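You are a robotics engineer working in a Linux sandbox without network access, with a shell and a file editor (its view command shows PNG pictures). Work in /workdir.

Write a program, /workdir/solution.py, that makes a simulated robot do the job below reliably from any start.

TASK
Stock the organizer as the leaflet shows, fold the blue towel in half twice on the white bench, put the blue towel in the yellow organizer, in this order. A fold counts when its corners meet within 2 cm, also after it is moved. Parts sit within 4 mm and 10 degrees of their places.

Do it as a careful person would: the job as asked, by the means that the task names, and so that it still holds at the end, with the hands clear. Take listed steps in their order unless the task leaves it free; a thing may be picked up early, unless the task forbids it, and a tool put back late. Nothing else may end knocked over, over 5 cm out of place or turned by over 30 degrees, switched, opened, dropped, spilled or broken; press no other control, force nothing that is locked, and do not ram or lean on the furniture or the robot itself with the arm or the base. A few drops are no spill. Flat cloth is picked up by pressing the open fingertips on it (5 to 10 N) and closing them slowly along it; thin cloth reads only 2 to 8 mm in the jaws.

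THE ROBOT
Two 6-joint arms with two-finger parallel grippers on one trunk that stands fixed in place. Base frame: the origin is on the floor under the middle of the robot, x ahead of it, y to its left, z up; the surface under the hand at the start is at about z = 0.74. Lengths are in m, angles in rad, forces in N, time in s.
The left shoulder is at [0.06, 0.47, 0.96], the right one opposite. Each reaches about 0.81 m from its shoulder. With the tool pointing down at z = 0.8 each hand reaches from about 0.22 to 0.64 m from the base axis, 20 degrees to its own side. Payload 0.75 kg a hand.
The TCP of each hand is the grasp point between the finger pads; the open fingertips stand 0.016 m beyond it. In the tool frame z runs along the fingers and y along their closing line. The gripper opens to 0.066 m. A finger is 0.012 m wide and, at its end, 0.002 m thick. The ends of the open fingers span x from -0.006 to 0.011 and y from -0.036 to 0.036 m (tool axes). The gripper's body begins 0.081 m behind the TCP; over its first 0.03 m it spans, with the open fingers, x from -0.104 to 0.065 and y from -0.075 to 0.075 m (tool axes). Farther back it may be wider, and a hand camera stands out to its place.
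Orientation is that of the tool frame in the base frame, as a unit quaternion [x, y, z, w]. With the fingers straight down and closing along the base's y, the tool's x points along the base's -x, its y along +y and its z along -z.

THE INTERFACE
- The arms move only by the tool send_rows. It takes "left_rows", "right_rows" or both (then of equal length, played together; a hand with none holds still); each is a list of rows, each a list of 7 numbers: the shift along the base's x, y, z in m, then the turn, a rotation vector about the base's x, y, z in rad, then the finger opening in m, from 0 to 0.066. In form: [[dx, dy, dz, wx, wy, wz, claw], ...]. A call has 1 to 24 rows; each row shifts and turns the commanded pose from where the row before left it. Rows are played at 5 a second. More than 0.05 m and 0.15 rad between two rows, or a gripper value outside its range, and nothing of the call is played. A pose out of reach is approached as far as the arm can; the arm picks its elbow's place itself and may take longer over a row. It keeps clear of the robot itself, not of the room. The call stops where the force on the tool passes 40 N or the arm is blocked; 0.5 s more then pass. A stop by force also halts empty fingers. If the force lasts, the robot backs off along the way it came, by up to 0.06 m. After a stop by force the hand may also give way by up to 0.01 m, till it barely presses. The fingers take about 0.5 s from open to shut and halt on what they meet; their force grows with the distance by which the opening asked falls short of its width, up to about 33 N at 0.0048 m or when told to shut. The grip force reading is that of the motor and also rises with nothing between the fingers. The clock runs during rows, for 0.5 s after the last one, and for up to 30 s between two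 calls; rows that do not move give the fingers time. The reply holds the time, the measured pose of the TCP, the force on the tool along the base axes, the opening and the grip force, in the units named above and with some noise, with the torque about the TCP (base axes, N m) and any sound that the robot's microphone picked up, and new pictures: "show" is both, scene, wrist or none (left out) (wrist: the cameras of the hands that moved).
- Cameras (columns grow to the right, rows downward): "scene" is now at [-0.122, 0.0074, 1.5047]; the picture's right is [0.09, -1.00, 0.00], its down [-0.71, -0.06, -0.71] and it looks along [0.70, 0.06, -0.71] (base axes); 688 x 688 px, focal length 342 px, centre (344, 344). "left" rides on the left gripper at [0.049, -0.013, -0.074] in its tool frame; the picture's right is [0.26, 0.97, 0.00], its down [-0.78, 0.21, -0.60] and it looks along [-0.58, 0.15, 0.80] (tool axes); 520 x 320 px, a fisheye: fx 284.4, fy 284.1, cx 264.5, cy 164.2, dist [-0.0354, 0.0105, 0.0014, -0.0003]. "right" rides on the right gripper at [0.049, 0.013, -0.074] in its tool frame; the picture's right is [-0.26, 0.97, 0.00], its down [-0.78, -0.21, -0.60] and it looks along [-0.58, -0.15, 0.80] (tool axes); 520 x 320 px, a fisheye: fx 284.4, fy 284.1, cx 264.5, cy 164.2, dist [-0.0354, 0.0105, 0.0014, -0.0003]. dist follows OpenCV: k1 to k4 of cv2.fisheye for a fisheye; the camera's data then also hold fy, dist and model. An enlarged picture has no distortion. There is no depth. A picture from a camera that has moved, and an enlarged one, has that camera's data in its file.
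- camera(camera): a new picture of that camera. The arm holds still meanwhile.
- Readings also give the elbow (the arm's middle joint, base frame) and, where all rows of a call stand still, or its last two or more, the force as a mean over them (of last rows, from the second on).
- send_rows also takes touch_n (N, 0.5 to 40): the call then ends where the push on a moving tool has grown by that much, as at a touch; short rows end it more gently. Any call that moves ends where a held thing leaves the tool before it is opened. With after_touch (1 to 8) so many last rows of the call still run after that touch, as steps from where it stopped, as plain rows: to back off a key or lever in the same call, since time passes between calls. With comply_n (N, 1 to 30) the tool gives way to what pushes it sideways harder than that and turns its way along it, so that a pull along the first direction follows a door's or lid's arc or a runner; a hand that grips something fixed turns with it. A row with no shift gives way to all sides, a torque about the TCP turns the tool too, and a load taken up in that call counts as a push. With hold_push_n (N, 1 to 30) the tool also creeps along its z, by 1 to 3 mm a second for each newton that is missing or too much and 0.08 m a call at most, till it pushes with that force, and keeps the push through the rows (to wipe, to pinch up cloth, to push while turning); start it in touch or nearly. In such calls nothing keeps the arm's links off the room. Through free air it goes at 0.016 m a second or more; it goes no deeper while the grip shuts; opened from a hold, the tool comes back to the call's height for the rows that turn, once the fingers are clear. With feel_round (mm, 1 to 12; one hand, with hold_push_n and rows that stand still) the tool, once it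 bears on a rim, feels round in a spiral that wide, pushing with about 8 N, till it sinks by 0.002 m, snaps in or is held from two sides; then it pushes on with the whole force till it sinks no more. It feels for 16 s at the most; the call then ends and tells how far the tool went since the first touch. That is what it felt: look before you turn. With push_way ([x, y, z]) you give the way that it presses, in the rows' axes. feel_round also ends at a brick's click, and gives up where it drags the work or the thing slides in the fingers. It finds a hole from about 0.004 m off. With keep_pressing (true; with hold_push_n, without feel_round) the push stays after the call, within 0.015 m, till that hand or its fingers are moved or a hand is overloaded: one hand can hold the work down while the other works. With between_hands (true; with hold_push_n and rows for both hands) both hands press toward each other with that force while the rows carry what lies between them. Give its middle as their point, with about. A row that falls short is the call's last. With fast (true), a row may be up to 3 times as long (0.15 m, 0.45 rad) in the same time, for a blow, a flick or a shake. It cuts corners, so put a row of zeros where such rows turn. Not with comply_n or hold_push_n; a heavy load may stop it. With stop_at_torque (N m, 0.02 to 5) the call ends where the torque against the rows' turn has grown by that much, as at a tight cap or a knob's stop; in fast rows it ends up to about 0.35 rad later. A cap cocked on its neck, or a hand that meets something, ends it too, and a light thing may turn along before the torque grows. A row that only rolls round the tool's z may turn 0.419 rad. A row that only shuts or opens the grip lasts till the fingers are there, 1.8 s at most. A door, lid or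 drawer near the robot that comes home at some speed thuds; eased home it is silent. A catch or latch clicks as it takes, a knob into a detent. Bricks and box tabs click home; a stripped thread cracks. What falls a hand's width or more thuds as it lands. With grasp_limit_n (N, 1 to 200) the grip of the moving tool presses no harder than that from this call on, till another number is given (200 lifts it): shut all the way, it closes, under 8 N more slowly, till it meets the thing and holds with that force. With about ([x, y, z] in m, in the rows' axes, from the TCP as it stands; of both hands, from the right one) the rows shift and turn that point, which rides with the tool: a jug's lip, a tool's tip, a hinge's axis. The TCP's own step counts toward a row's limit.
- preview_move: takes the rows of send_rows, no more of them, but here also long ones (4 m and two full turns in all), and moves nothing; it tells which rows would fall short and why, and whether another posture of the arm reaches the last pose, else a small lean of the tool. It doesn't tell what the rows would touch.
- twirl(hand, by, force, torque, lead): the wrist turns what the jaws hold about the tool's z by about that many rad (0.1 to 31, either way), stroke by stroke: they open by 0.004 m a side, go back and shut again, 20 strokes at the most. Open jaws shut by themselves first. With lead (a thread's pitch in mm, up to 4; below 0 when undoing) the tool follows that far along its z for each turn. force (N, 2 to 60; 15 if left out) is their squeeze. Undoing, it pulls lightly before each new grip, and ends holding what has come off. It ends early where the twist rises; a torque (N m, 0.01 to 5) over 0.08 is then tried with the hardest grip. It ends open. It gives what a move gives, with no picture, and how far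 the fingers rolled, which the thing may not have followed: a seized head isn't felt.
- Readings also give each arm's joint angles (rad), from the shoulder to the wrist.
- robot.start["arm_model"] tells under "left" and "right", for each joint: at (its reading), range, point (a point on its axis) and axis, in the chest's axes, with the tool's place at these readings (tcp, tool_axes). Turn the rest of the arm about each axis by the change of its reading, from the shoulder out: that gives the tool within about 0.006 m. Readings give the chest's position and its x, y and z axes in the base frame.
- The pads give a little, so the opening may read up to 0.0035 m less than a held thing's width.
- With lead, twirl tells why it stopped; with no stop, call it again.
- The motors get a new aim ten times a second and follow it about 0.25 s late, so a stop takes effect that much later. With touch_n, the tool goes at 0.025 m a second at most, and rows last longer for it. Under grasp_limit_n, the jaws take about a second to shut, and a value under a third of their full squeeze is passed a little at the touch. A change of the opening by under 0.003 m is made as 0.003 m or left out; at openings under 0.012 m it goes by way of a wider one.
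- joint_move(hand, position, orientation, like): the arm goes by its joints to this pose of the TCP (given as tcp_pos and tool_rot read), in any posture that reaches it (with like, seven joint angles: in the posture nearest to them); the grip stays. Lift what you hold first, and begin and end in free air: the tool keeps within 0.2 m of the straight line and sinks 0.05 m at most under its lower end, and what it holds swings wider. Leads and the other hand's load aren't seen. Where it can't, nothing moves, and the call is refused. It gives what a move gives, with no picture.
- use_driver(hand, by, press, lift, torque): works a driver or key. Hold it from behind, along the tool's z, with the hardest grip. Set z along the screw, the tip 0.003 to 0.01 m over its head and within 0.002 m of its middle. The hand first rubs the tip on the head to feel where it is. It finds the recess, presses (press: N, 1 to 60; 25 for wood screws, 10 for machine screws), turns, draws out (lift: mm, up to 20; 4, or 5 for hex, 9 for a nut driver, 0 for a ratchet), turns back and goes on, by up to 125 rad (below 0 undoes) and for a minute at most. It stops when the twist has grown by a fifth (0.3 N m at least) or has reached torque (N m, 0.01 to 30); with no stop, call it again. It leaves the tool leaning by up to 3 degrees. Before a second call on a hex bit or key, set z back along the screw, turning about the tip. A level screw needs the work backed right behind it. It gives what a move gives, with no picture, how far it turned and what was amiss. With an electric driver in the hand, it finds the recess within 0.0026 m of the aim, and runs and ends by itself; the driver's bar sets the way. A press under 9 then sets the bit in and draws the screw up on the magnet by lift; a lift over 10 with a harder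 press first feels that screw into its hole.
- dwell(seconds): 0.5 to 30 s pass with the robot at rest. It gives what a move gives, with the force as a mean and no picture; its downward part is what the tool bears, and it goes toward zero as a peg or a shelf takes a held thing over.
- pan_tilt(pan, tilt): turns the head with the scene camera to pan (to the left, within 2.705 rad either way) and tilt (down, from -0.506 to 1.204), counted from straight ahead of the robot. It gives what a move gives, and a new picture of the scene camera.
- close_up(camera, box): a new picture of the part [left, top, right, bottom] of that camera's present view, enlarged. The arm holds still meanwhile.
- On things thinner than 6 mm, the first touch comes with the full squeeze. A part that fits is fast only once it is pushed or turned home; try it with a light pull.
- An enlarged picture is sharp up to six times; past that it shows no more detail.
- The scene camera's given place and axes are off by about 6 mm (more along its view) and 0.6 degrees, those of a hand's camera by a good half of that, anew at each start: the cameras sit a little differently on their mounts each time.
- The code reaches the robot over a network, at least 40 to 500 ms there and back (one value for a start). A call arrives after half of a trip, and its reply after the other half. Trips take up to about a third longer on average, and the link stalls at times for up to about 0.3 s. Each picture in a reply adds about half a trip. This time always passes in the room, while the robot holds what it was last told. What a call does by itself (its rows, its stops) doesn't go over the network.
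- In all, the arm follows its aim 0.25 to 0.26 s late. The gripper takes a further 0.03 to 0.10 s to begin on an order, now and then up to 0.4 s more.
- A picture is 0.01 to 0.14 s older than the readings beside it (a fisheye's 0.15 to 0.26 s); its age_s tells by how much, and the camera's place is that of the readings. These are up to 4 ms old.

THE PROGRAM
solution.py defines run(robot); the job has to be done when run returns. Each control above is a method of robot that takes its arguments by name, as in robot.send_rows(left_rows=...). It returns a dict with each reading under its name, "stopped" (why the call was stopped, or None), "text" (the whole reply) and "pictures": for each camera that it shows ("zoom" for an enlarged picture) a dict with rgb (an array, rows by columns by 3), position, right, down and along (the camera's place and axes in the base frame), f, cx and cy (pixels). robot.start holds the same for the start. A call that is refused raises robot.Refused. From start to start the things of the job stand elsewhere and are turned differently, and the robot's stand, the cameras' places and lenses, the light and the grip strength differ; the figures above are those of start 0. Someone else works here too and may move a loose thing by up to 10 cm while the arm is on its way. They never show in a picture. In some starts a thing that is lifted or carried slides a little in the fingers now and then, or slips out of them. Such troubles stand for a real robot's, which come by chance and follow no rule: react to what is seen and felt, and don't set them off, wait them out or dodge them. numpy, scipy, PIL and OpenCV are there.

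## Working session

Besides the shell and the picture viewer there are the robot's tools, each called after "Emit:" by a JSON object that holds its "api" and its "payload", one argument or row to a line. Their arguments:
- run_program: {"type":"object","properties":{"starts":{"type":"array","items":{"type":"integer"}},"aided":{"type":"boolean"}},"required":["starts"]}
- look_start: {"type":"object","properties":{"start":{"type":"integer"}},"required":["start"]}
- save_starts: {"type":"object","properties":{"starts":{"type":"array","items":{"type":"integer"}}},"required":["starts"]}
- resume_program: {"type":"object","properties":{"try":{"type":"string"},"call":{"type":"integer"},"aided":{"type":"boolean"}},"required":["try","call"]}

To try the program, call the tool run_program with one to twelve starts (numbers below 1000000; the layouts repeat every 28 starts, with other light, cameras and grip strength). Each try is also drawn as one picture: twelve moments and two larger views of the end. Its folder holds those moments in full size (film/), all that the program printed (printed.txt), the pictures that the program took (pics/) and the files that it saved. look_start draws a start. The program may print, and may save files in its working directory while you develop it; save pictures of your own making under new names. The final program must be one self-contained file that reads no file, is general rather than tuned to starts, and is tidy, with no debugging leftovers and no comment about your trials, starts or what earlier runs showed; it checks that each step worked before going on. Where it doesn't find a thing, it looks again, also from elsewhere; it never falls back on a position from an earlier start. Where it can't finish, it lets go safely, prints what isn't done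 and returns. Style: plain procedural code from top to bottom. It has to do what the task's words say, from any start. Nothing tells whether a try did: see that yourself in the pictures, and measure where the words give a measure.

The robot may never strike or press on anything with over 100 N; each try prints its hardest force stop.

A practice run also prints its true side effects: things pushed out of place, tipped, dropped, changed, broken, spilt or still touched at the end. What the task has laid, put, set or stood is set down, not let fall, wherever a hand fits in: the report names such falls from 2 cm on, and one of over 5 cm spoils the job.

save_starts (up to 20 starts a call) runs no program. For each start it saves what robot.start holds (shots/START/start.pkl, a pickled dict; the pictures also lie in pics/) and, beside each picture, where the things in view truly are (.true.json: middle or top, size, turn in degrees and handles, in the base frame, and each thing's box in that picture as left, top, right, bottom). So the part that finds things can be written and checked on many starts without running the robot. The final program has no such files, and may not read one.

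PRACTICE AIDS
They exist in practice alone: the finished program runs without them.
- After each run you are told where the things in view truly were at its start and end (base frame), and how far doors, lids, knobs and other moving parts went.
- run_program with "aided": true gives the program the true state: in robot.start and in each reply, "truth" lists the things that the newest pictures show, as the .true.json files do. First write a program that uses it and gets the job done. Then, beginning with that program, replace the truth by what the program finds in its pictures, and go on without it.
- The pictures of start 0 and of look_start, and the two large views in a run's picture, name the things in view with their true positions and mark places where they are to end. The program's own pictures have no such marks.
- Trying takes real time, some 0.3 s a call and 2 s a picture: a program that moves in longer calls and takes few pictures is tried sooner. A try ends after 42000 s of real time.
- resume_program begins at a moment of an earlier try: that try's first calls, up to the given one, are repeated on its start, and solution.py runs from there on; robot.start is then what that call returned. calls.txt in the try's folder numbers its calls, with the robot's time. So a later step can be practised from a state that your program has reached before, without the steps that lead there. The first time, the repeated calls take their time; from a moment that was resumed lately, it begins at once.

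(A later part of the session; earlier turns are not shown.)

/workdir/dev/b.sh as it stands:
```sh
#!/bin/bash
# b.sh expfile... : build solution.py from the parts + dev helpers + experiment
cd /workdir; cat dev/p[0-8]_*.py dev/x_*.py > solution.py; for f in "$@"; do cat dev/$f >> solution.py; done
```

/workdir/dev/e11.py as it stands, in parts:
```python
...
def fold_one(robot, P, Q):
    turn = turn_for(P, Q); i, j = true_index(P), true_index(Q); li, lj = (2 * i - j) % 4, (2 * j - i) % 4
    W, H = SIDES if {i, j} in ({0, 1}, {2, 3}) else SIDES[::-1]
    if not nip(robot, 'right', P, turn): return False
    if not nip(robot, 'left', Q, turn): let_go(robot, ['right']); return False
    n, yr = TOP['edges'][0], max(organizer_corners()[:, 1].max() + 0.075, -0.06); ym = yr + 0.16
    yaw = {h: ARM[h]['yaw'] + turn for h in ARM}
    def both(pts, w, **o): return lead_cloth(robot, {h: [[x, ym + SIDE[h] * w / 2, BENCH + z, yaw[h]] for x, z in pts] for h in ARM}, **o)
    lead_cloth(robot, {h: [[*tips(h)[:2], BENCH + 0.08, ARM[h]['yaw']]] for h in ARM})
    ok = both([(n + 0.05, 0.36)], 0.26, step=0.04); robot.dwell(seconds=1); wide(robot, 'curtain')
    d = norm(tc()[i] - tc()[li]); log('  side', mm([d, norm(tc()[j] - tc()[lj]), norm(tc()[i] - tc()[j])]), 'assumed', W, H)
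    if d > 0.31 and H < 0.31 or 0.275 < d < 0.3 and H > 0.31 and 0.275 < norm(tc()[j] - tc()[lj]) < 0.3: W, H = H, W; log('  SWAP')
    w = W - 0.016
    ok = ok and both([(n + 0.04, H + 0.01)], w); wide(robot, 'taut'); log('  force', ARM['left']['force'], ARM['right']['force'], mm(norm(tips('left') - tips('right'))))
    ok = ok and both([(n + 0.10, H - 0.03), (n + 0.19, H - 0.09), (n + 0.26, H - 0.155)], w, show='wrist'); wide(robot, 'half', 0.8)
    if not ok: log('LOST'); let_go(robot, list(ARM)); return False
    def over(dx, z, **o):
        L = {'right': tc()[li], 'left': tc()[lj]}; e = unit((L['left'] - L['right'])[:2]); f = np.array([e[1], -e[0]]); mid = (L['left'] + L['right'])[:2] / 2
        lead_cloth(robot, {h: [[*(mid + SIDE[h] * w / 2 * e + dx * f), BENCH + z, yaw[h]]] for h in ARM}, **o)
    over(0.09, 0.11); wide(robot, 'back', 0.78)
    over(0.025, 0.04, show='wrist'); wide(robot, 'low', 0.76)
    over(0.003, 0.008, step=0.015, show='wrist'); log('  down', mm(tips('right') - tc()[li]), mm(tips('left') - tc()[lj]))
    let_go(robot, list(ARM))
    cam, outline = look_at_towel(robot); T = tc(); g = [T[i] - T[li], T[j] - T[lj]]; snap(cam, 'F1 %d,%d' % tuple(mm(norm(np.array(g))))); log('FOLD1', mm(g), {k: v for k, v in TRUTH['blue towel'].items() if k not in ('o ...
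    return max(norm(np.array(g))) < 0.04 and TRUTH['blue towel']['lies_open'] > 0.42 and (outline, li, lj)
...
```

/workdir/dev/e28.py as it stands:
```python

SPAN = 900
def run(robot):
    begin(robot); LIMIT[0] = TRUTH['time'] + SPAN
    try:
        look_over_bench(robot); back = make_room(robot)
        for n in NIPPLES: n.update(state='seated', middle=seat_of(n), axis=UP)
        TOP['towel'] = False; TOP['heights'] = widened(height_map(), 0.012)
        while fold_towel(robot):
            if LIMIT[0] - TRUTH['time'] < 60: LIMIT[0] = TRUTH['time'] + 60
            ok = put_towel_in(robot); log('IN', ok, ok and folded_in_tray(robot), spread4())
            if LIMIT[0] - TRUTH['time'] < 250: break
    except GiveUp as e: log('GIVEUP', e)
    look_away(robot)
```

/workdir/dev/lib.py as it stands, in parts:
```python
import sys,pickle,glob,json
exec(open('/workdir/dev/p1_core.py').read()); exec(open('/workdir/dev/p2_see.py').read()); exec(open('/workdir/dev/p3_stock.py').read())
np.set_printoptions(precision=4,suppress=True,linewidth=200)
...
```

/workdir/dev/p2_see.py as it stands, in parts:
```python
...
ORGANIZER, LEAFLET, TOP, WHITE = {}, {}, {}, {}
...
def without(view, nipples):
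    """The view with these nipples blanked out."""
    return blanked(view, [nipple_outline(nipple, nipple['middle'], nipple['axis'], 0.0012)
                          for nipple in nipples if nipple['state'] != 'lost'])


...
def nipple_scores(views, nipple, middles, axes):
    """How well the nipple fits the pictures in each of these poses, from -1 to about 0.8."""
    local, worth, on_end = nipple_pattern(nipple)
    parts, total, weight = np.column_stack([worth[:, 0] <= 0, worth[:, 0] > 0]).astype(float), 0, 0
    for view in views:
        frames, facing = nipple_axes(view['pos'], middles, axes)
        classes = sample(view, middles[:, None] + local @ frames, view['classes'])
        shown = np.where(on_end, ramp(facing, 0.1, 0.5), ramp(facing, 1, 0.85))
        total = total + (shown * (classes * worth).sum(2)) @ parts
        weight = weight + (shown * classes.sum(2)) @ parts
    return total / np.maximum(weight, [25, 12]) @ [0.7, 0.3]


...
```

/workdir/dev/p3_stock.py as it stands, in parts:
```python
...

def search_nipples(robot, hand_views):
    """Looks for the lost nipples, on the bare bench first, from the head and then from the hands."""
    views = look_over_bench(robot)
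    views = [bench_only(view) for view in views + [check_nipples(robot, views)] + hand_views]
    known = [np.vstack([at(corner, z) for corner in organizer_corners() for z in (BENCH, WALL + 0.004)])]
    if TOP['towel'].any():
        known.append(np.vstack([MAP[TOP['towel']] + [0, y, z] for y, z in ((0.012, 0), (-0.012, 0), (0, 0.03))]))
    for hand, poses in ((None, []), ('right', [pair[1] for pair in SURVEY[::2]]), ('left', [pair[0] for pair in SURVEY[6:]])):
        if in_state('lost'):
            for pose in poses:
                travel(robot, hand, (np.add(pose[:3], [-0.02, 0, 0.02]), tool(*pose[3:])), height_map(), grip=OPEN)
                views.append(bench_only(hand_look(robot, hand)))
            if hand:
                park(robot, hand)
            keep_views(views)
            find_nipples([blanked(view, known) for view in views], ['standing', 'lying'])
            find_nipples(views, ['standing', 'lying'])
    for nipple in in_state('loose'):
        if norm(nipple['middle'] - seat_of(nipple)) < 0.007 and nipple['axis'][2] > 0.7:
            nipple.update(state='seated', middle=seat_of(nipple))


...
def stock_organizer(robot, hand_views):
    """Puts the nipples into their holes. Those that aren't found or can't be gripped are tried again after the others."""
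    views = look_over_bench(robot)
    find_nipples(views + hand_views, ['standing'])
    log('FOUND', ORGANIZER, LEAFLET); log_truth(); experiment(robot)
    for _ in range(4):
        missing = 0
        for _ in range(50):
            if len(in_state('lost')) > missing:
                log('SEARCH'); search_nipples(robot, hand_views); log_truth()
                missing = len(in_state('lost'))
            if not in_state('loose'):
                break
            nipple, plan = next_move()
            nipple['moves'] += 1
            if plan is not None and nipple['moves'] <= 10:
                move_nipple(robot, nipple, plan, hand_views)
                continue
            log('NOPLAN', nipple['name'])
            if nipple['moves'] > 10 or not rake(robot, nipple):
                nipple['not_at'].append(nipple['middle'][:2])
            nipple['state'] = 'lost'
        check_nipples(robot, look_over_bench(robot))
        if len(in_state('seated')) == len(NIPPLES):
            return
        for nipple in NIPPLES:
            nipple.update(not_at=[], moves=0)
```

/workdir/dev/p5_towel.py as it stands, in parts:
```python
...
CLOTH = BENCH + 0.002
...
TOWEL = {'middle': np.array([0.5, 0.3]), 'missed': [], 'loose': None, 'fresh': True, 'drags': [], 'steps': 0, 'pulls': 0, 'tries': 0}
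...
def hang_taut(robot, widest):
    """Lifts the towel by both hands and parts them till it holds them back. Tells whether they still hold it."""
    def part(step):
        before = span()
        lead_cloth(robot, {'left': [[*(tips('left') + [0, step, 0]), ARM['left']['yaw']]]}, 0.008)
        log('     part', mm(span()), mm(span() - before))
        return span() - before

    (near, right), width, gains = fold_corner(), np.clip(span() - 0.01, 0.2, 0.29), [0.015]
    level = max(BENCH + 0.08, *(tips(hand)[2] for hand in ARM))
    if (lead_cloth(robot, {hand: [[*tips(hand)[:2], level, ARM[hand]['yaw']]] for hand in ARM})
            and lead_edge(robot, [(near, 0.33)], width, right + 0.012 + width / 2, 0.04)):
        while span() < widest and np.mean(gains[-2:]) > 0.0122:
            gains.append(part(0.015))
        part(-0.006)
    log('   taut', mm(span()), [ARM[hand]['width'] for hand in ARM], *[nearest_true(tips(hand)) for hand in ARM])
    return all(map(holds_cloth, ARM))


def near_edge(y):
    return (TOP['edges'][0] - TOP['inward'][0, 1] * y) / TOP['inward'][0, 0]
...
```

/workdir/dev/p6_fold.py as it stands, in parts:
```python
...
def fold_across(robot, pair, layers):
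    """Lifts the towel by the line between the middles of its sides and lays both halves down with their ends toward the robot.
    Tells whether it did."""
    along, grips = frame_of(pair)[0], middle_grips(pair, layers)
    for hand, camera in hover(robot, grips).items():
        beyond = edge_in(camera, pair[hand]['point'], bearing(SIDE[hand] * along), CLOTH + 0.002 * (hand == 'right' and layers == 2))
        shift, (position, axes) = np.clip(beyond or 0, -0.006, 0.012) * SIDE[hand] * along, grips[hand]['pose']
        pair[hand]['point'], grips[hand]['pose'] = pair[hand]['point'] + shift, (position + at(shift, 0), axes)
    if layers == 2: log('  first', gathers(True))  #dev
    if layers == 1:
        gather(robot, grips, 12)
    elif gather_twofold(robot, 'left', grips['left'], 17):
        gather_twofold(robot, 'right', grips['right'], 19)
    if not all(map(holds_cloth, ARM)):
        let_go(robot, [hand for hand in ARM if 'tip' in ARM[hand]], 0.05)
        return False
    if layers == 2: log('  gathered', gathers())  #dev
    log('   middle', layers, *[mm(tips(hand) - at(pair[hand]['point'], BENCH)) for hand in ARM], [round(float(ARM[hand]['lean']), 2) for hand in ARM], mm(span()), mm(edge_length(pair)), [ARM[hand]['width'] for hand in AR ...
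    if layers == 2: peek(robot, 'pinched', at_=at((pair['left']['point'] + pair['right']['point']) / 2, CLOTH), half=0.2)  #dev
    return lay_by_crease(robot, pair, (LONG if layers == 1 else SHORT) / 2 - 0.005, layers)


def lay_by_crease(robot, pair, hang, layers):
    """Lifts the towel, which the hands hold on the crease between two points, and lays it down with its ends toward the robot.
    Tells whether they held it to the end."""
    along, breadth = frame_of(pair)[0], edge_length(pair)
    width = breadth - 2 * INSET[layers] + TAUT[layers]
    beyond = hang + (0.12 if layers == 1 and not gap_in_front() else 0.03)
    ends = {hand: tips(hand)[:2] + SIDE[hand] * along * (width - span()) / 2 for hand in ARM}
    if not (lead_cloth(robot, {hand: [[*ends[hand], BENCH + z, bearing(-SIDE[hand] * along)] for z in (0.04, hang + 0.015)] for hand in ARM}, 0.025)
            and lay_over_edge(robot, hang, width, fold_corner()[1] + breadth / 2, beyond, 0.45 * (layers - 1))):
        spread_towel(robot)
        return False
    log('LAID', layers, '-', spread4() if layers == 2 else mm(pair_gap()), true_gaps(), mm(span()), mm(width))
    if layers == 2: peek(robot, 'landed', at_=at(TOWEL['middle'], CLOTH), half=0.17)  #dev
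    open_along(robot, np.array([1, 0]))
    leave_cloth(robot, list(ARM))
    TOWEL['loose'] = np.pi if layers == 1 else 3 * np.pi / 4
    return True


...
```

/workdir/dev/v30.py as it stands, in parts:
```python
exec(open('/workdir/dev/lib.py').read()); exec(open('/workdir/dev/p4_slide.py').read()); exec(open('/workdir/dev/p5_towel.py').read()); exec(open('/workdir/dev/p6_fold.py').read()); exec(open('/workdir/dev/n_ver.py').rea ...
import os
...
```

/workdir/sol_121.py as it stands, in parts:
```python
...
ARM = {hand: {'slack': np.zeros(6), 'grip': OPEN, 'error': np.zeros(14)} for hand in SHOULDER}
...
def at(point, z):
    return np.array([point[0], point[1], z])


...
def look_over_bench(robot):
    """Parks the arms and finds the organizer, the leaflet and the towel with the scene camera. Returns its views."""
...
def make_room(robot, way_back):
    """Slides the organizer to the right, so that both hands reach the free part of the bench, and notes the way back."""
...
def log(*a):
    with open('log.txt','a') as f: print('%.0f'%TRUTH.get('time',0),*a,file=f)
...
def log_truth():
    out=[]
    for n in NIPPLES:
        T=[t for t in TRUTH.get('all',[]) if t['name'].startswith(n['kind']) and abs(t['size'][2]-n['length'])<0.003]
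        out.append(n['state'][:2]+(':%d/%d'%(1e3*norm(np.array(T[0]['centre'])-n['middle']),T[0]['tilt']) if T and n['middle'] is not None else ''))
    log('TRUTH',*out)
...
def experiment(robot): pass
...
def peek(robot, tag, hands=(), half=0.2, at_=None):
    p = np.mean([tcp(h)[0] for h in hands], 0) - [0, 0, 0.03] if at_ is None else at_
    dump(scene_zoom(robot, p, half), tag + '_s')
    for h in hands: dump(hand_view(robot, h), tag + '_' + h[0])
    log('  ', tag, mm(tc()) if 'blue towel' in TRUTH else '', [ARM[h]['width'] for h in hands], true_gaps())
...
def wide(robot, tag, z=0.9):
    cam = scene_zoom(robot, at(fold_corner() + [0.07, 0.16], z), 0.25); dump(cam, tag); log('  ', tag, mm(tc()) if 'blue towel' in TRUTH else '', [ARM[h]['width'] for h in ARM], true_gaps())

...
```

```bash
cd /workdir; sed -n 200,250p sol_121.py; sed -n 315,477p sol_121.py; sed -n 536,617p sol_121.py; sed -n 830,890p sol_121.py
```

```text
def on_level(origin, directions, z=BENCH):
    return origin + directions * ((z - origin[2]) / np.minimum(directions[..., 2], -0.05))[..., None]


def sample(camera, points, image=None, outside=0):
    """The picture's values where these points (a grid) appear in it."""
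    pixels = project(camera, points).astype(np.float32)
    return cv2.remap(camera['rgb'] if image is None else image, pixels[..., 0], pixels[..., 1], cv2.INTER_LINEAR,
                     borderValue=outside)


def level_grid(middle, half, pitch, z=BENCH):
    steps = np.arange(-half, half, pitch)
    return np.stack(np.broadcast_arrays(middle[0] + steps[:, None], middle[1] + steps[None], z), -1)


def box_around(camera, points):
    pixels = project(camera, np.asarray(points))
    size = camera['rgb'].shape[1::-1]
    low, high = np.clip(pixels.min(0), 0, np.subtract(size, 12)), np.clip(pixels.max(0), 12, size)
    return [int(low[0]), int(low[1]), int(max(high[0], low[0] + 12)), int(max(high[1], low[1] + 12))]


def scene_zoom(robot, middle, half):
    """An enlarged picture of the scene camera round a point."""
    camera = scene_camera(SCENE['picture'], SCENE['error'])
    corners = [middle + half * (a * camera['axes'][:, 0] + b * camera['axes'][:, 1]) for a in (-1, 1) for b in (-1, 1)]
    picture = note(robot.close_up(camera='scene', box=box_around(camera, corners)))['pictures']['zoom']
    return scene_camera(picture, SCENE['error'])


def hand_view(robot, hand):
    """A picture of the hand's camera, once the arm has come to rest."""
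    picture = hold_still(robot, hand, [ARM[hand]['grip']], show='wrist')['pictures'][hand]
    return hand_camera(picture, hand, ARM[hand]['read'], ARM[hand]['error'])


def mounted(camera, pose):
    """A hand's camera in the tool's axes."""
    return dict(camera, pos=(camera['pos'] - pose[0]) @ pose[1], axes=pose[1].T @ camera['axes'])


def covered(camera, clouds, margin=0):
    """The pixels that the hulls of these clouds of points cover."""
    mask = np.zeros(camera['rgb'].shape[:2], np.uint8)
    for cloud in clouds:
        cv2.fillConvexPoly(mask, cv2.convexHull(np.clip(project(camera, cloud), -2000, 3000).round().astype(np.int32)), 1)
    return cv2.dilate(mask, np.ones((2 * margin + 1,) * 2))

# ---------------------------------------------------------------- calibration on the bench's scratches

def scratches(camera, middle, half):
    """The scratches near a point: for each its ray in the camera's axes, then numbers for its shade and direction."""
    grid = level_grid(middle, half, 0.001)
    colour = cv2.GaussianBlur(sample(camera, grid).astype(np.float32), (0, 0), 0.8) + 1
    grey = colour.mean(2)
    bare = (np.ptp(colour, axis=2) < 0.33 * colour.max(2)) & (colour[..., 2] < 1.12 * colour[..., 0]) & (grey > 20)
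    if bare.sum() < 1000:
        return np.zeros((0, 6))
    bare &= grey > 0.42 * np.percentile(grey[bare], 85)
    bare &= camera['pos'][2] - BENCH > 0.5 * norm(grid - camera['pos'])
    bare = cv2.erode(bare.astype(np.uint8), np.ones((7, 7)))
    contrast = np.log((grey + 0.5) / (cv2.medianBlur(np.clip(grey, 0, 255).astype(np.uint8), 17) + 1.0))
    found = []
    for shade, least in ((-1, 0.055), (1, 0.045)):
        _, labels, stats, _ = cv2.connectedComponentsWithStats((shade * contrast > least).astype(np.uint8))
        for label in np.flatnonzero((stats[:, 4] >= 10) & (stats[:, 4] < 250)):
            left, top, width, height = stats[label, :4]
            cells = tuple(np.add(np.nonzero(labels[top:top + height, left:left + width] == label), [[top], [left]]))
            weights = shade * contrast[cells]
            if not bare[cells].all() or weights.max() < 1.5 * least:
                continue
            spread, ways = np.linalg.eigh(np.cov(grid[cells][:, :2].T, aweights=weights))
            if spread[0] < 0.0016 ** 2:
                ray = unit((weights @ grid[cells] / weights.sum() - camera['pos']) @ camera['axes'])
                length = min(np.sqrt(12 * spread[1]), 0.015)
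                found.append([*ray, 0.05 * shade, *(0.8 * length * heading(2 * bearing(ways[:, 1])))])
    return np.array(found).reshape(-1, 6)


def laid_out(camera, marks):
    """The scratches' places on the bench, followed by their shades and directions."""
    return np.column_stack([on_level(camera['pos'], marks[:, :3] @ camera['axes'].T)[:, :2], marks[:, 3:]])


def finger_mask(pictures):
    """What stays dark in all of a hand's pictures."""
    grey = np.percentile([picture['rgb'].max(2) for picture in pictures], 70, axis=0).astype(np.float32)
    dark, light = np.percentile(grey, [12, 70])
    return cv2.GaussianBlur(grey, (0, 0), 0.6) < (dark + light) / 2


FINGER_CORNERS = np.array([[0.0072, -0.0334, TIP], [0.0072, 0.0334, TIP]])


def fingertip_pixels(camera, read, mask):
    """Where the outermost corners of the open fingers are in a hand's picture."""
    pixels, tips = np.column_stack([columns, rows]), []
    for corner in FINGER_CORNERS:
        tip, back = project(camera, read[0] + np.array([corner, corner - [0.003, 0, 0.02]]) @ read[1].T)
        near = pixels[norm(pixels - tip) < 28]
        if len(near) < 20:
            return None
        height = near @ unit(tip - back)
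        tips.append(near[height > height.max() - 0.7].mean(0))
    return np.array(tips)


def rough_error(hand, views, tree):
    """The joint offsets for the turn of the hand that lays most of its scratches on the scene camera's."""
    steps = np.radians(np.arange(-7.5, 7.6, 1.5))
    turns = Rotation.from_rotvec(np.stack(np.meshgrid(steps, steps, steps), -1).reshape(-1, 3)).as_matrix()
    score = np.zeros(len(turns))
    for picture, read, marks in views:
        camera, waist = given_camera(picture), rot_z(inverse(hand, *read)[0])
        turned = waist @ turns @ waist.T
        origins = (read[0] + turned @ (camera['pos'] - read[0]))[:, None]
        ways = np.einsum('tij,nj->tni', turned @ camera['axes'], marks[:, :3])
        places = (origins + ways * (BENCH - origins[..., 2:]) / ways[..., 2:])[..., :2]
        looks = np.broadcast_to(marks[:, 3:], (len(turns), len(marks), 3))
        score += np.exp(-0.5 * (tree.query(np.concatenate([places, looks], -1))[0] / 0.008) ** 2).sum(1)
    read = views[0][1]
    waist = rot_z(inverse(hand, *read)[0])
    best = waist @ turns[np.argmax(score)] @ waist.T
    return np.r_[inverse(hand, read[0], best @ read[1]) - inverse(hand, *read), np.zeros(8)]


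def fit_errors(scene_marks, views, tips):
    """Fits the errors of the scene camera and of both arms. Returns them, and each hand's count of matches."""
    def errors(x):
        return {'scene': x[:6], 'left': x[6:20], 'right': x[20:]}

    def mapped(x):
        return laid_out(scene_camera(SCENE['picture'], x[:6]), scene_marks)

    def seen(x):
        return np.vstack([laid_out(hand_camera(picture, hand, read, errors(x)[hand]), marks)
                          for hand in ARM for picture, read, marks in views[hand]])

    def misfit(x):
        parts = [((seen(x) - mapped(x)[nearest])[matched, :2] / 0.0012).ravel(), x / usual]
        for hand in ARM:
            if tips[hand] is not None:
                picture, read, _ = views[hand][0]
                position, axes = true_pose(hand, read, errors(x)[hand])
                corners = project(hand_camera(picture, hand, read, errors(x)[hand]), position + FINGER_CORNERS @ axes.T)
                parts.append((corners - tips[hand]).ravel() / 0.8)
        return np.concatenate(parts)

    usual = np.r_[[0.006] * 3, [0.008] * 3, np.tile([0.05] * 6 + [0.003] * 3 + [0.005] * 3 + [0.01] * 2, 2)]
    tree = cKDTree(mapped(np.zeros(6)))
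    x = np.concatenate([np.zeros(6)] + [rough_error(hand, views[hand], tree) for hand in ARM])
    for gate in (0.02, 0.014, 0.01, 0.007, 0.006, 0.005):
        gaps, nearest = cKDTree(mapped(x)).query(seen(x))
        matched = gaps < gate
        x = least_squares(misfit, x, loss='soft_l1', x_scale=usual, max_nfev=6).x
    close = norm((seen(x) - mapped(x)[nearest])[:, :2]) < 0.0015
    split = sum(len(marks) for _, _, marks in views['left'])
    return errors(x), {'left': close[:split].sum(), 'right': close[split:].sum()}


# Poses (x, y, z, yaw, tilt) from which the left and the right hand look at the bench.
SURVEY = [((0.36, 0.47, 0.93, 0.0, 0.0), (0.36, -0.36, 0.95, 0.0, 0.0)),
          ((0.52, 0.55, 0.92, 0.2, 0.0), (0.44, -0.16, 0.95, 0.8, 0.0)),
          ((0.66, 0.60, 0.92, 0.3, 0.5), (0.42, 0.03, 0.94, 0.9, 0.4)),
          ((0.76, 0.52, 0.90, 0.0, 0.7), (0.38, 0.12, 0.92, 1.5, 0.55)),
          ((0.58, 0.58, 0.93, 1.0, 0.0), (0.36, -0.02, 0.96, -0.4, 0.0)),
          ((0.41, 0.60, 0.92, 1.2, 0.0), (0.32, -0.18, 0.94, 2.2, 0.0)),
          ((0.52, 0.38, 0.96, -0.2, -0.35), (0.50, -0.22, 0.95, 1.6, 0.0)),
          ((0.59, 0.42, 0.92, -0.8, 0.0), (0.62, -0.26, 0.95, 0.4, 0.35)),
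          ((0.67, 0.36, 0.94, -0.15, 0.45), (0.66, -0.42, 0.95, 0.0, 0.5)),
          ((0.52, 0.25, 0.93, 0.8, 0.0), (0.57, -0.38, 0.95, -0.8, 0.0)),
          ((0.42, 0.12, 0.94, -0.8, 0.0), (0.50, -0.38, 0.97, 0.2, -0.35)),
          ((0.42, -0.03, 0.94, -0.9, 0.4), (0.45, -0.45, 0.95, -1.4, 0.0)),
          ((0.36, 0.30, 0.93, -1.6, 0.0), (0.38, -0.30, 0.95, 1.2, 0.0))]


def calibrate(robot):
    """Finds how far the arms and the cameras are from where they are read."""
    follow(robot, {hand: line(hand, tcp(hand), parked(hand), 0.045) for hand in ARM})
    SCENE['picture'] = note(robot.pan_tilt(pan=0.08, tilt=0.85))['pictures']['scene']
    SCENE['bench'] = [scene_zoom(robot, np.array([0.55, y, BENCH]), 0.31) for y in (0.5, 0.05, -0.38)]
    scene_marks = np.vstack([scratches(camera, (0.58, y), 0.38) for camera, y in zip(SCENE['bench'], (0.5, 0.05, -0.38))])
    views = {hand: [] for hand in ARM}
    for shift in ([0, 0, 0], [-0.03, 0.04, 0.02], [-0.05, 0, 0]):
        for poses in SURVEY:
            goals = {hand: (np.add(pose[:3], shift), tool(*pose[3:])) for hand, pose in zip(ARM, poses)}
            follow(robot, {hand: line(hand, tcp(hand), goals[hand], 0.045) for hand in ARM})
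            pictures = send(robot, {hand: [ARM[hand]['read']] * 2 for hand in ARM}, {hand: [OPEN] for hand in ARM},
                            show='wrist')['pictures']
            for hand in ARM:
                camera = given_camera(pictures[hand])
                marks = scratches(camera, camera['pos'] + 0.15 * camera['axes'][:, 2], 0.36)
                views[hand].append((pictures[hand], ARM[hand]['read'], marks))
        tips = {}
        for hand in ARM:
            ARM[hand]['fingers'] = finger_mask([view[0] for view in views[hand]])
            tips[hand] = fingertip_pixels(given_camera(views[hand][0][0]), views[hand][0][1], ARM[hand]['fingers'])
        errors, matches = fit_errors(scene_marks, views, tips)
        if min(matches.values()) >= 30:
            break
    else:
        raise GiveUp('the hands could not be located over the bench')
    SCENE['error'] = errors['scene']
    SCENE['bench'] = [scene_camera(camera, SCENE['error']) for camera in SCENE['bench']]
    for hand in ARM:
        ARM[hand]['error'] = errors[hand]
        ARM[hand]['camera'] = mounted(hand_view(robot, hand), tcp(hand))
    return {hand: [hand_camera(picture, hand, read, errors[hand]) for picture, read, _ in views[hand]] for hand in ARM}


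# ---------------------------------------------------------------- reading pictures

def ramp(values, zero, one):
    return np.clip((values - zero) / (one - zero), 0, 1)


def white_of(cameras):
    colours = np.vstack([camera['rgb'][::4, ::4].reshape(-1, 3) for camera in cameras]) + 1.0
    colours = colours[np.ptp(colours, axis=1) < 0.3 * colours.max(1)]
    return np.median(colours[colours.mean(1) > 0.5 * np.percentile(colours.mean(1), 90)], 0).astype(np.float32)


def read_view(camera, source, hidden=None):
    """Adds the picture's colours relative to the bench's, and how pale, yellow, dark and grey each pixel is."""
    colour = cv2.GaussianBlur(camera['rgb'].astype(np.float32), (0, 0), 0.8) / WHITE[source]
    light = colour.mean(2)
    warmth = (colour[..., 0] - colour[..., 2]) / (colour[..., 0] + colour[..., 2] + 0.1)
    yellow = ramp(warmth, 0.14, 0.3)
    dark = ramp(light, 0.38 - 0.03 * yellow, 0.28 - 0.06 * yellow)
    pale = ramp(light, 0.55, 0.68) * (1 - yellow) * ramp(warmth, -0.15, -0.08)
    classes = np.dstack([pale, yellow * (1 - dark), dark, np.maximum(1 - pale - dark - yellow * (1 - dark), 0)])
    seen = np.ones_like(light) if hidden is None else 1 - hidden.astype(np.float32)
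    return dict(camera, colour=np.dstack([colour, seen]), classes=classes * seen[..., None])


# Cross sections of a finger: z, its least and most x, and its least and most y counted from the pad.
FINGER = np.array([(0.016, -0.004, 0.008, 0.0, 0.003), (-0.034, -0.024, 0.022, 0.006, 0.02), (-0.081, -0.026, 0.026, 0.008, 0.028)])


def finger_points(opening, side):
    return np.array([(x, side * (opening / 2 + y), z) for z in np.linspace(0.016, -0.081, 17)
                     for x0, x1, y0, y1 in [[np.interp(-z, -FINGER[:, 0], FINGER[:, k]) for k in range(1, 5)]]
                     for x in np.linspace(x0, x1, 4) for y in (y0, y1)])


def finger_hulls(opening):
    return [points[points[:, 2] > -0.05] for points in (finger_points(opening, side) for side in (-1, 1))]


def hand_look(robot, hand):
    return read_view(hand_view(robot, hand), hand, covered(ARM[hand]['camera'], finger_hulls(ARM[hand]['width']), 2))


def blanked(view, clouds):
    seen = 1 - covered(view, clouds)[..., None]
    return dict(view, colour=view['colour'] * seen, classes=view['classes'] * seen)


def bench_only(view):
    """The view with the leaflet and what lies beyond the bench faded out, and the organizer's bright faces counting as pale."""
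    places = on_level(view['pos'], rays(view, np.stack(np.meshgrid(*map(np.arange, view['rgb'].shape[1::-1])), -1)))
    behind, aside = at_leaflet(places)
    beyond = (bench_margin(places) < -0.003) | ((behind > 0) & (aside < 0.215 + 0.6 * behind))
    bright = view['classes'][..., 1] * ramp(view['colour'][..., 0], 0.8, 0.95) * (organizer_gap(places) < 0.03)
    classes = view['classes'] + bright[..., None] * np.float32([1, -1, 0, 0])
    return dict(view, classes=np.where(beyond[..., None], view['colour'][..., 3:] * np.float32([0.2, 0, 0, 0]), classes))


def scene_look(robot, middle, half):
    return read_view(scene_zoom(robot, at(middle, BENCH + 0.02), half), 'scene')


def climb(score, start, steps, rounds=4):
    """Goes uphill on a function that scores many parameter rows at once, with ever shorter steps."""
    moves = np.array(np.meshgrid(*[[0, -1, 1]] * len(start))).reshape(len(start), -1).T
    best, steps = np.array(start, float), np.array(steps, float)
    for _ in range(rounds):
        for _ in range(8):
            scores = score(best + moves * steps)
            best = best + moves[np.argmax(scores)] * steps
            if np.argmax(scores) == 0:
                break
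        steps = steps / 2
    return best, scores.max()


def edge_strength(view, points, outward):
    """The change in colour across contours, and whether both of their sides are in sight."""
    inside, outside = (sample(view, points + way * outward, view['colour']) for way in (-1, 1))
    return (outside - inside)[..., :3], np.minimum(inside[..., 3], outside[..., 3]) > 0.99


def sharpness(views, nipple, row):
    """How sharply the nipple's edges show near a resting place, in the view that shows them best."""
    return max(climb(lambda rows: nipple_edges(view, nipple, *resting(nipple, rows)), row, [0.001, 0.001, 0.03][:len(row)], 2)[1]
               for view in views)


def best_place(views, nipple, lying):
    """Where on the bench or in the tray the nipple fits the pictures best: a row for resting, and its score."""
    grid = level_grid((0.55, -0.15), 0.54, 0.004)[45:-45]
    grid[..., 2] = ground(grid)
    body = np.array((-1, 1, -0.3, -0.3) if nipple['kind'] == 'brass' else (-1, -1, 0.7, 0.7), np.float32)
    bore = np.array((-1, -0.3, 1, -0.3), np.float32)
    probes = [(nipple['radius'], body)] if lying else [(nipple['length'], bore), (0.6 * nipple['length'], body), (0.01, body)]
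    votes = sum(sample(view, grid + height * UP, view['classes']) @ worth for view in views for height, worth in probes)
    votes = cv2.GaussianBlur(votes, (0, 0), 1) - cv2.blur(votes, (11, 11))
    peaks = (votes == cv2.dilate(votes, np.ones((3, 3)))) & (bench_margin(grid) > 0)
    peaks &= np.minimum(*(norm(grid - shoulder) for shoulder in SHOULDER.values())) < 0.8
    places = np.vstack([grid[peaks][np.argsort(-votes[peaks])[:70]], on_organizer(HOLES, 0)])[:, None, :2]
    if lying:
        places = places @ np.eye(2, 3) + [(*share * nipple['length'] * heading(angle), angle)
                                          for share in np.arange(-0.45, 0.46, 0.15) for angle in np.arange(0, np.pi, 0.2)]
    else:
        places = places + level_grid((0.002, 0.002), 0.004, 0.004)[..., :2].reshape(-1, 2)
    rough = likelihood(views, nipple, np.vstack(places)).reshape(places.shape[:2])
    best = (places[0, 0], 0)
    for k in np.argsort(-rough.max(1))[:30]:
        if rough[k].max() > best[1] - 0.12:
            row = fit_resting(views, nipple, places[k, np.argmax(rough[k])])[0]
            score = likelihood(views, nipple, row[None])[0]
            if score > max(best[1], 0.33):
                best = max(best, (row, score + min(sharpness(views, nipple, row) - 0.6, 0)), key=lambda fit: fit[1])
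    return best


def find_nipples(views, postures):
    """Looks for the lost nipples, taking the best fit first and blanking it out for the others."""
    views, fits = [without(view, NIPPLES) for view in views], {}
    while True:
        lost = [nipple for nipple in NIPPLES if nipple['state'] == 'lost']
        for nipple in lost:
            row, score = fits.get(nipple['name'], (None, 1))
            if row is None or likelihood(views, nipple, row[None])[0] < max(score - 0.05, 0.55):
                fits[nipple['name']] = max((best_place(views, nipple, posture == 'lying') for posture in postures),
                                           key=lambda fit: fit[1])
        nipple = max(lost, key=lambda nipple: fits[nipple['name']][1], default=None)
        if nipple is None or fits[nipple['name']][1] < 0.33:
            return
        rest_at(nipple, fits[nipple['name']][0])
        views = [without(view, [nipple]) for view in views]


def fit_closely(view, nipple):
    """Fits a resting nipple in a hand's picture. Returns its row and a score, which is over 1 if it is really there."""
    def score(rows):
        poses = resting(nipple, rows)
        return nipple_scores([view], nipple, *poses) + 2 * nipple_edges(view, nipple, *poses)

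    row = fit_resting([view], nipple, row_of(nipple))[0]
    return climb(score, row, [0.001, 0.001, 0.03][:len(row)], 4)
```

```bash
cd /workdir; python3 - <<'EOF'
import re
def sub(fn,a,b):
    s=open(fn).read(); assert s.count(a)==1,(fn,a,s.count(a)); open(fn,'w').write(s.replace(a,b))
sub('dev/p2_see.py',"        views = [without(view, [nipple]) for view in views]\n","        for view in views:\n            view.update(without(view, [nipple]))\n")
sub('dev/p3_stock.py',"    log('FOUND', ORGANIZER, LEAFLET); log_truth(); experiment(robot)\n","    log('FOUND', ORGANIZER, LEAFLET); log_truth()\n")
sub('dev/p3_stock.py',"                log('SEARCH'); search_nipples(robot, hand_views); log_truth()\n","                search_nipples(robot, hand_views)\n                log('SEARCH'); log_truth()\n")
EOF
python3 dev/strip.py; python3 /tmp/mem.py; sed -n 731,829p sol_121.py; sed -n 174,200p sol_121.py
```

```text
unused: []
2731 lines; 14 over 140
import peak 105 now 105 cpu 0.5
load peak 124 now 124 cpu 0.5
(688, 688, 3)
bench peak 198 now 134 cpu 0.8
hv peak 204 now 204 cpu 0.9
views peak 265 now 265 cpu 1.0
org peak 267 now 268 cpu 1.7
leaf peak 268 now 268 cpu 2.9
nip peak 375 now 269 cpu 7.2
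['loose', 'loose', 'loose', 'loose', 'loose', 'loose', 'loose', 'loose', 'loose', 'loose', 'loose', 'loose']
next peak 375 now 269 cpu 7.4
towel peak 375 now 303 cpu 7.5
# ---------------------------------------------------------------- finding nipples

def nipple_outline(nipple, middle, axis, margin=0.0):
    frame = nipple_axes(middle + [0.3, 0.5, 0.7], middle, axis)[0]
    rings = [ring(way * nipple['length'] / 2, nipple['radius'] + margin, range(0, 360, 20)) for way in (-1, 0, 1)]
    return middle + np.vstack(rings) @ frame


def without(view, nipples):
    """The view with these nipples blanked out."""
    return blanked(view, [nipple_outline(nipple, nipple['middle'], nipple['axis'], 0.0012)
                          for nipple in nipples if nipple['state'] != 'lost'])


def nipple_axes(eye, middles, axes):
    """Each nipple's axis toward the end that faces the eye, the way across it to the eye, and the way to its side."""
    toward = unit(eye - middles)
    facing = (toward * axes).sum(-1, keepdims=True)
    axes = axes * np.where(facing < 0, -1, 1)
    front = unit(toward - np.abs(facing) * axes)
    return np.stack([axes, front, np.cross(axes, front)], -2), np.abs(facing)


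def ring(along, radius, degrees):
    return [(along, radius * np.cos(angle), radius * np.sin(angle)) for angle in np.radians(degrees)]


def nipple_pattern(nipple):
    """Points on and round a nipple, how each counts when pale, yellow, dark or grey, and if it is on the end face."""
    half, radius, brass = nipple['length'] / 2, nipple['radius'], nipple['kind'] == 'brass'
    body = (-1, 1, -0.6, -0.6) if brass else (-1, -1, 1, -0.2)
    thread = body if brass else (-0.4, -1, -0.4, 1)
    round_it = (0.7, -0.5, 0, 0.5) if brass else (0.7, 0, -0.5, 0.2)
    parts = [(ring(half, 0.7 * nipple['bore'], range(0, 360, 45)) + ring(half, 0, [0, 0]), (-1, -0.6, 1, -0.6), 1),
             (ring(half, (radius + nipple['bore']) / 2, range(0, 360, 45)), (0, 1, -0.5, 0) if brass else (-1, -1, 1, 0.3), 1),
             (ring(half, radius + 0.002, range(90, 271, 30)), round_it, 1),
             (ring(-half - 0.001, radius + 0.002, range(-60, 61, 20)), round_it, 0)]
    for along in (0.003 - half, 0.011 - half, half - 0.011, half - 0.004):
        parts.append((ring(along, radius, (-45, 0, 45)), thread, 0))
    for along in np.linspace(0.017 - half, half - 0.017, 4):
        parts.append((ring(along, radius, (-50, 0, 50)), body, 0))
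    for along in np.linspace(0.003 - half, half - 0.003, 6):
        parts.append((ring(along, radius + 0.002, (-90, 90)), round_it, 0))
    return [np.array([part[k] if k else point for part in parts for point in part[0]]) for k in range(3)]


def nipple_scores(views, nipple, middles, axes):
    """How well the nipple fits the pictures in each of these poses, from -1 to about 0.8."""
    local, worth, on_end = nipple_pattern(nipple)
    parts, total, weight = np.column_stack([worth[:, 0] <= 0, worth[:, 0] > 0]).astype(float), 0, 0
    for view in views:
        frames, facing = nipple_axes(view['pos'], middles, axes)
        classes = sample(view, middles[:, None] + local @ frames, view['classes'])
        shown = np.where(on_end, ramp(facing, 0.1, 0.5), ramp(facing, 1, 0.85))
        total = total + (shown * (classes * worth).sum(2)) @ parts
        weight = weight + (shown * classes.sum(2)) @ parts
    return total / np.maximum(weight, [25, 12]) @ [0.7, 0.3]


def nipple_edges(view, nipple, middles, axes):
    """How sharply a nipple's rims, the ends of its threads and its sides show in a picture, for each of these poses."""
    half, radius, front = nipple['length'] / 2, nipple['radius'], range(-60, 61, 10)
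    arcs = np.array(ring(half, radius - 0.0004, range(0, 360, 15)) + ring(half, nipple['bore'], range(0, 360, 15))
                    + ring(half - THREAD, radius, front) + ring(THREAD - half, radius, front) + ring(-half, radius - 0.0004, front))
    sides = np.vstack([ring(along, radius, (-80, 80)) for along in np.linspace(0.002 - half, half - 0.004, 14)])
    frames = nipple_axes(view['pos'], middles, axes)[0]
    points = middles[:, None] + np.vstack([arcs, sides]) @ frames
    tangents = np.vstack([np.cross([1, 0, 0], arcs), 0 * sides + [1, 0, 0]]) @ frames
    change, seen = edge_strength(view, points, 0.0005 * unit(np.cross(tangents, points - view['pos'])))
    return (np.sqrt(np.minimum(norm(change), 0.6)) * seen).sum(1) / np.maximum(seen.sum(1), 30)


def resting(nipple, rows):
    """The middles and axes for rows of x, y (standing, also in a hole) or x, y, heading (lying)."""
    if rows.shape[1] == 3:
        return np.column_stack([rows[:, :2], ground(rows) + nipple['radius']]), np.column_stack([heading(rows[:, 2]).T, 0 * rows[:, 2]])
    feet = np.where(norm(in_organizer(rows)[:, None] - HOLES).min(1) < 0.007, FLOOR, ground(rows))
    return np.column_stack([rows, feet + nipple['length'] / 2]), np.tile(UP, (len(rows), 1))


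def row_of(nipple):
    return nipple['middle'][:2] if nipple['axis'][2] > 0.7 else np.r_[nipple['middle'][:2], bearing(nipple['axis'])]


def rest_at(nipple, row):
    middles, axes = resting(nipple, row[None])
    nipple.update(state='loose', middle=middles[0], axis=axes[0])


def fit_resting(views, nipple, row, step=0.002):
    return climb(lambda rows: nipple_scores(views, nipple, *resting(nipple, rows)), row, [step, step, 0.08][:len(row)], 3)


def likelihood(views, nipple, rows):
    """The score of resting places, less what speaks against them."""
    missed = sum(norm(rows[:, :2] - place) < 0.025 for place in nipple['not_at'])
    return nipple_scores(views, nipple, *resting(nipple, rows)) - 0.12 * missed




def lens(camera, angle):
    return 1 + sum(k * angle ** (2 * i + 2) for i, k in enumerate(camera['dist']))


def project(camera, points):
    local = (points - camera['pos']) @ camera['axes']
    if 'dist' in camera:
        radius = np.maximum(norm(local[..., :2]), 1e-9)
        angle = np.arctan2(radius, local[..., 2])
        scale = angle * lens(camera, angle) / radius
    else:
        scale = 1 / np.maximum(local[..., 2], 1e-6)
    return local[..., :2] * scale[..., None] * [camera['f'], camera.get('fy', camera['f'])] + [camera['cx'], camera['cy']]


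def rays(camera, pixels):
    flat = (np.asarray(pixels) - [camera['cx'], camera['cy']]) / [camera['f'], camera.get('fy', camera['f'])]
    depth = np.ones(flat.shape[:-1])
    if 'dist' in camera:
        angle = bent = np.maximum(norm(flat), 1e-9)
        for _ in range(6):
            angle = bent / lens(camera, angle)
        depth = bent / np.tan(angle)
    return unit(np.concatenate([flat, depth[..., None]], -1)) @ camera['axes'].T
```

```bash
cd /workdir; cat > dev/sub.py <<'EOF'
def sub(fn,a,b):
    fn='/workdir/dev/'+fn; s=open(fn).read(); assert s.count(a)==1,(fn,a,s.count(a)); open(fn,'w').write(s.replace(a,b))
EOF
cd dev; python3 - <<'EOF'
from sub import sub
sub('e28.py',"SPAN = 900","SPAN = 1250")
sub('e28.py',"look_over_bench(robot); back = make_room(robot)","make_room(robot, [])")
sub('p5_towel.py',"    return all(map(holds_cloth, ARM))\n\n\ndef near_edge","    wide(robot, 'taut')\n    return all(map(holds_cloth, ARM))\n\n\ndef near_edge")
sub('p6_fold.py',"    if layers == 2: peek(robot, 'pinched', at_","    peek(robot, 'pinched%d' % layers, at_")
sub('p6_fold.py',"    if layers == 2: peek(robot, 'landed', at_=at(TOWEL['middle'], CLOTH), half=0.17)  #dev","    peek(robot, 'landed%d' % layers, at_=at(TOWEL['middle'], CLOTH), half=0.2)")
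EOF
cd ..; python3 dev/strip.py; dev/b.sh t27.py; E=0.245 S=0 W=0.004 timeout 300 python3 dev/mock.py 0 | tail -3; dev/b.sh e28.py
```

```text
unused: []
2731 lines; 14 over 140
mock ok: calls 261 sim s 447 pics 37
```

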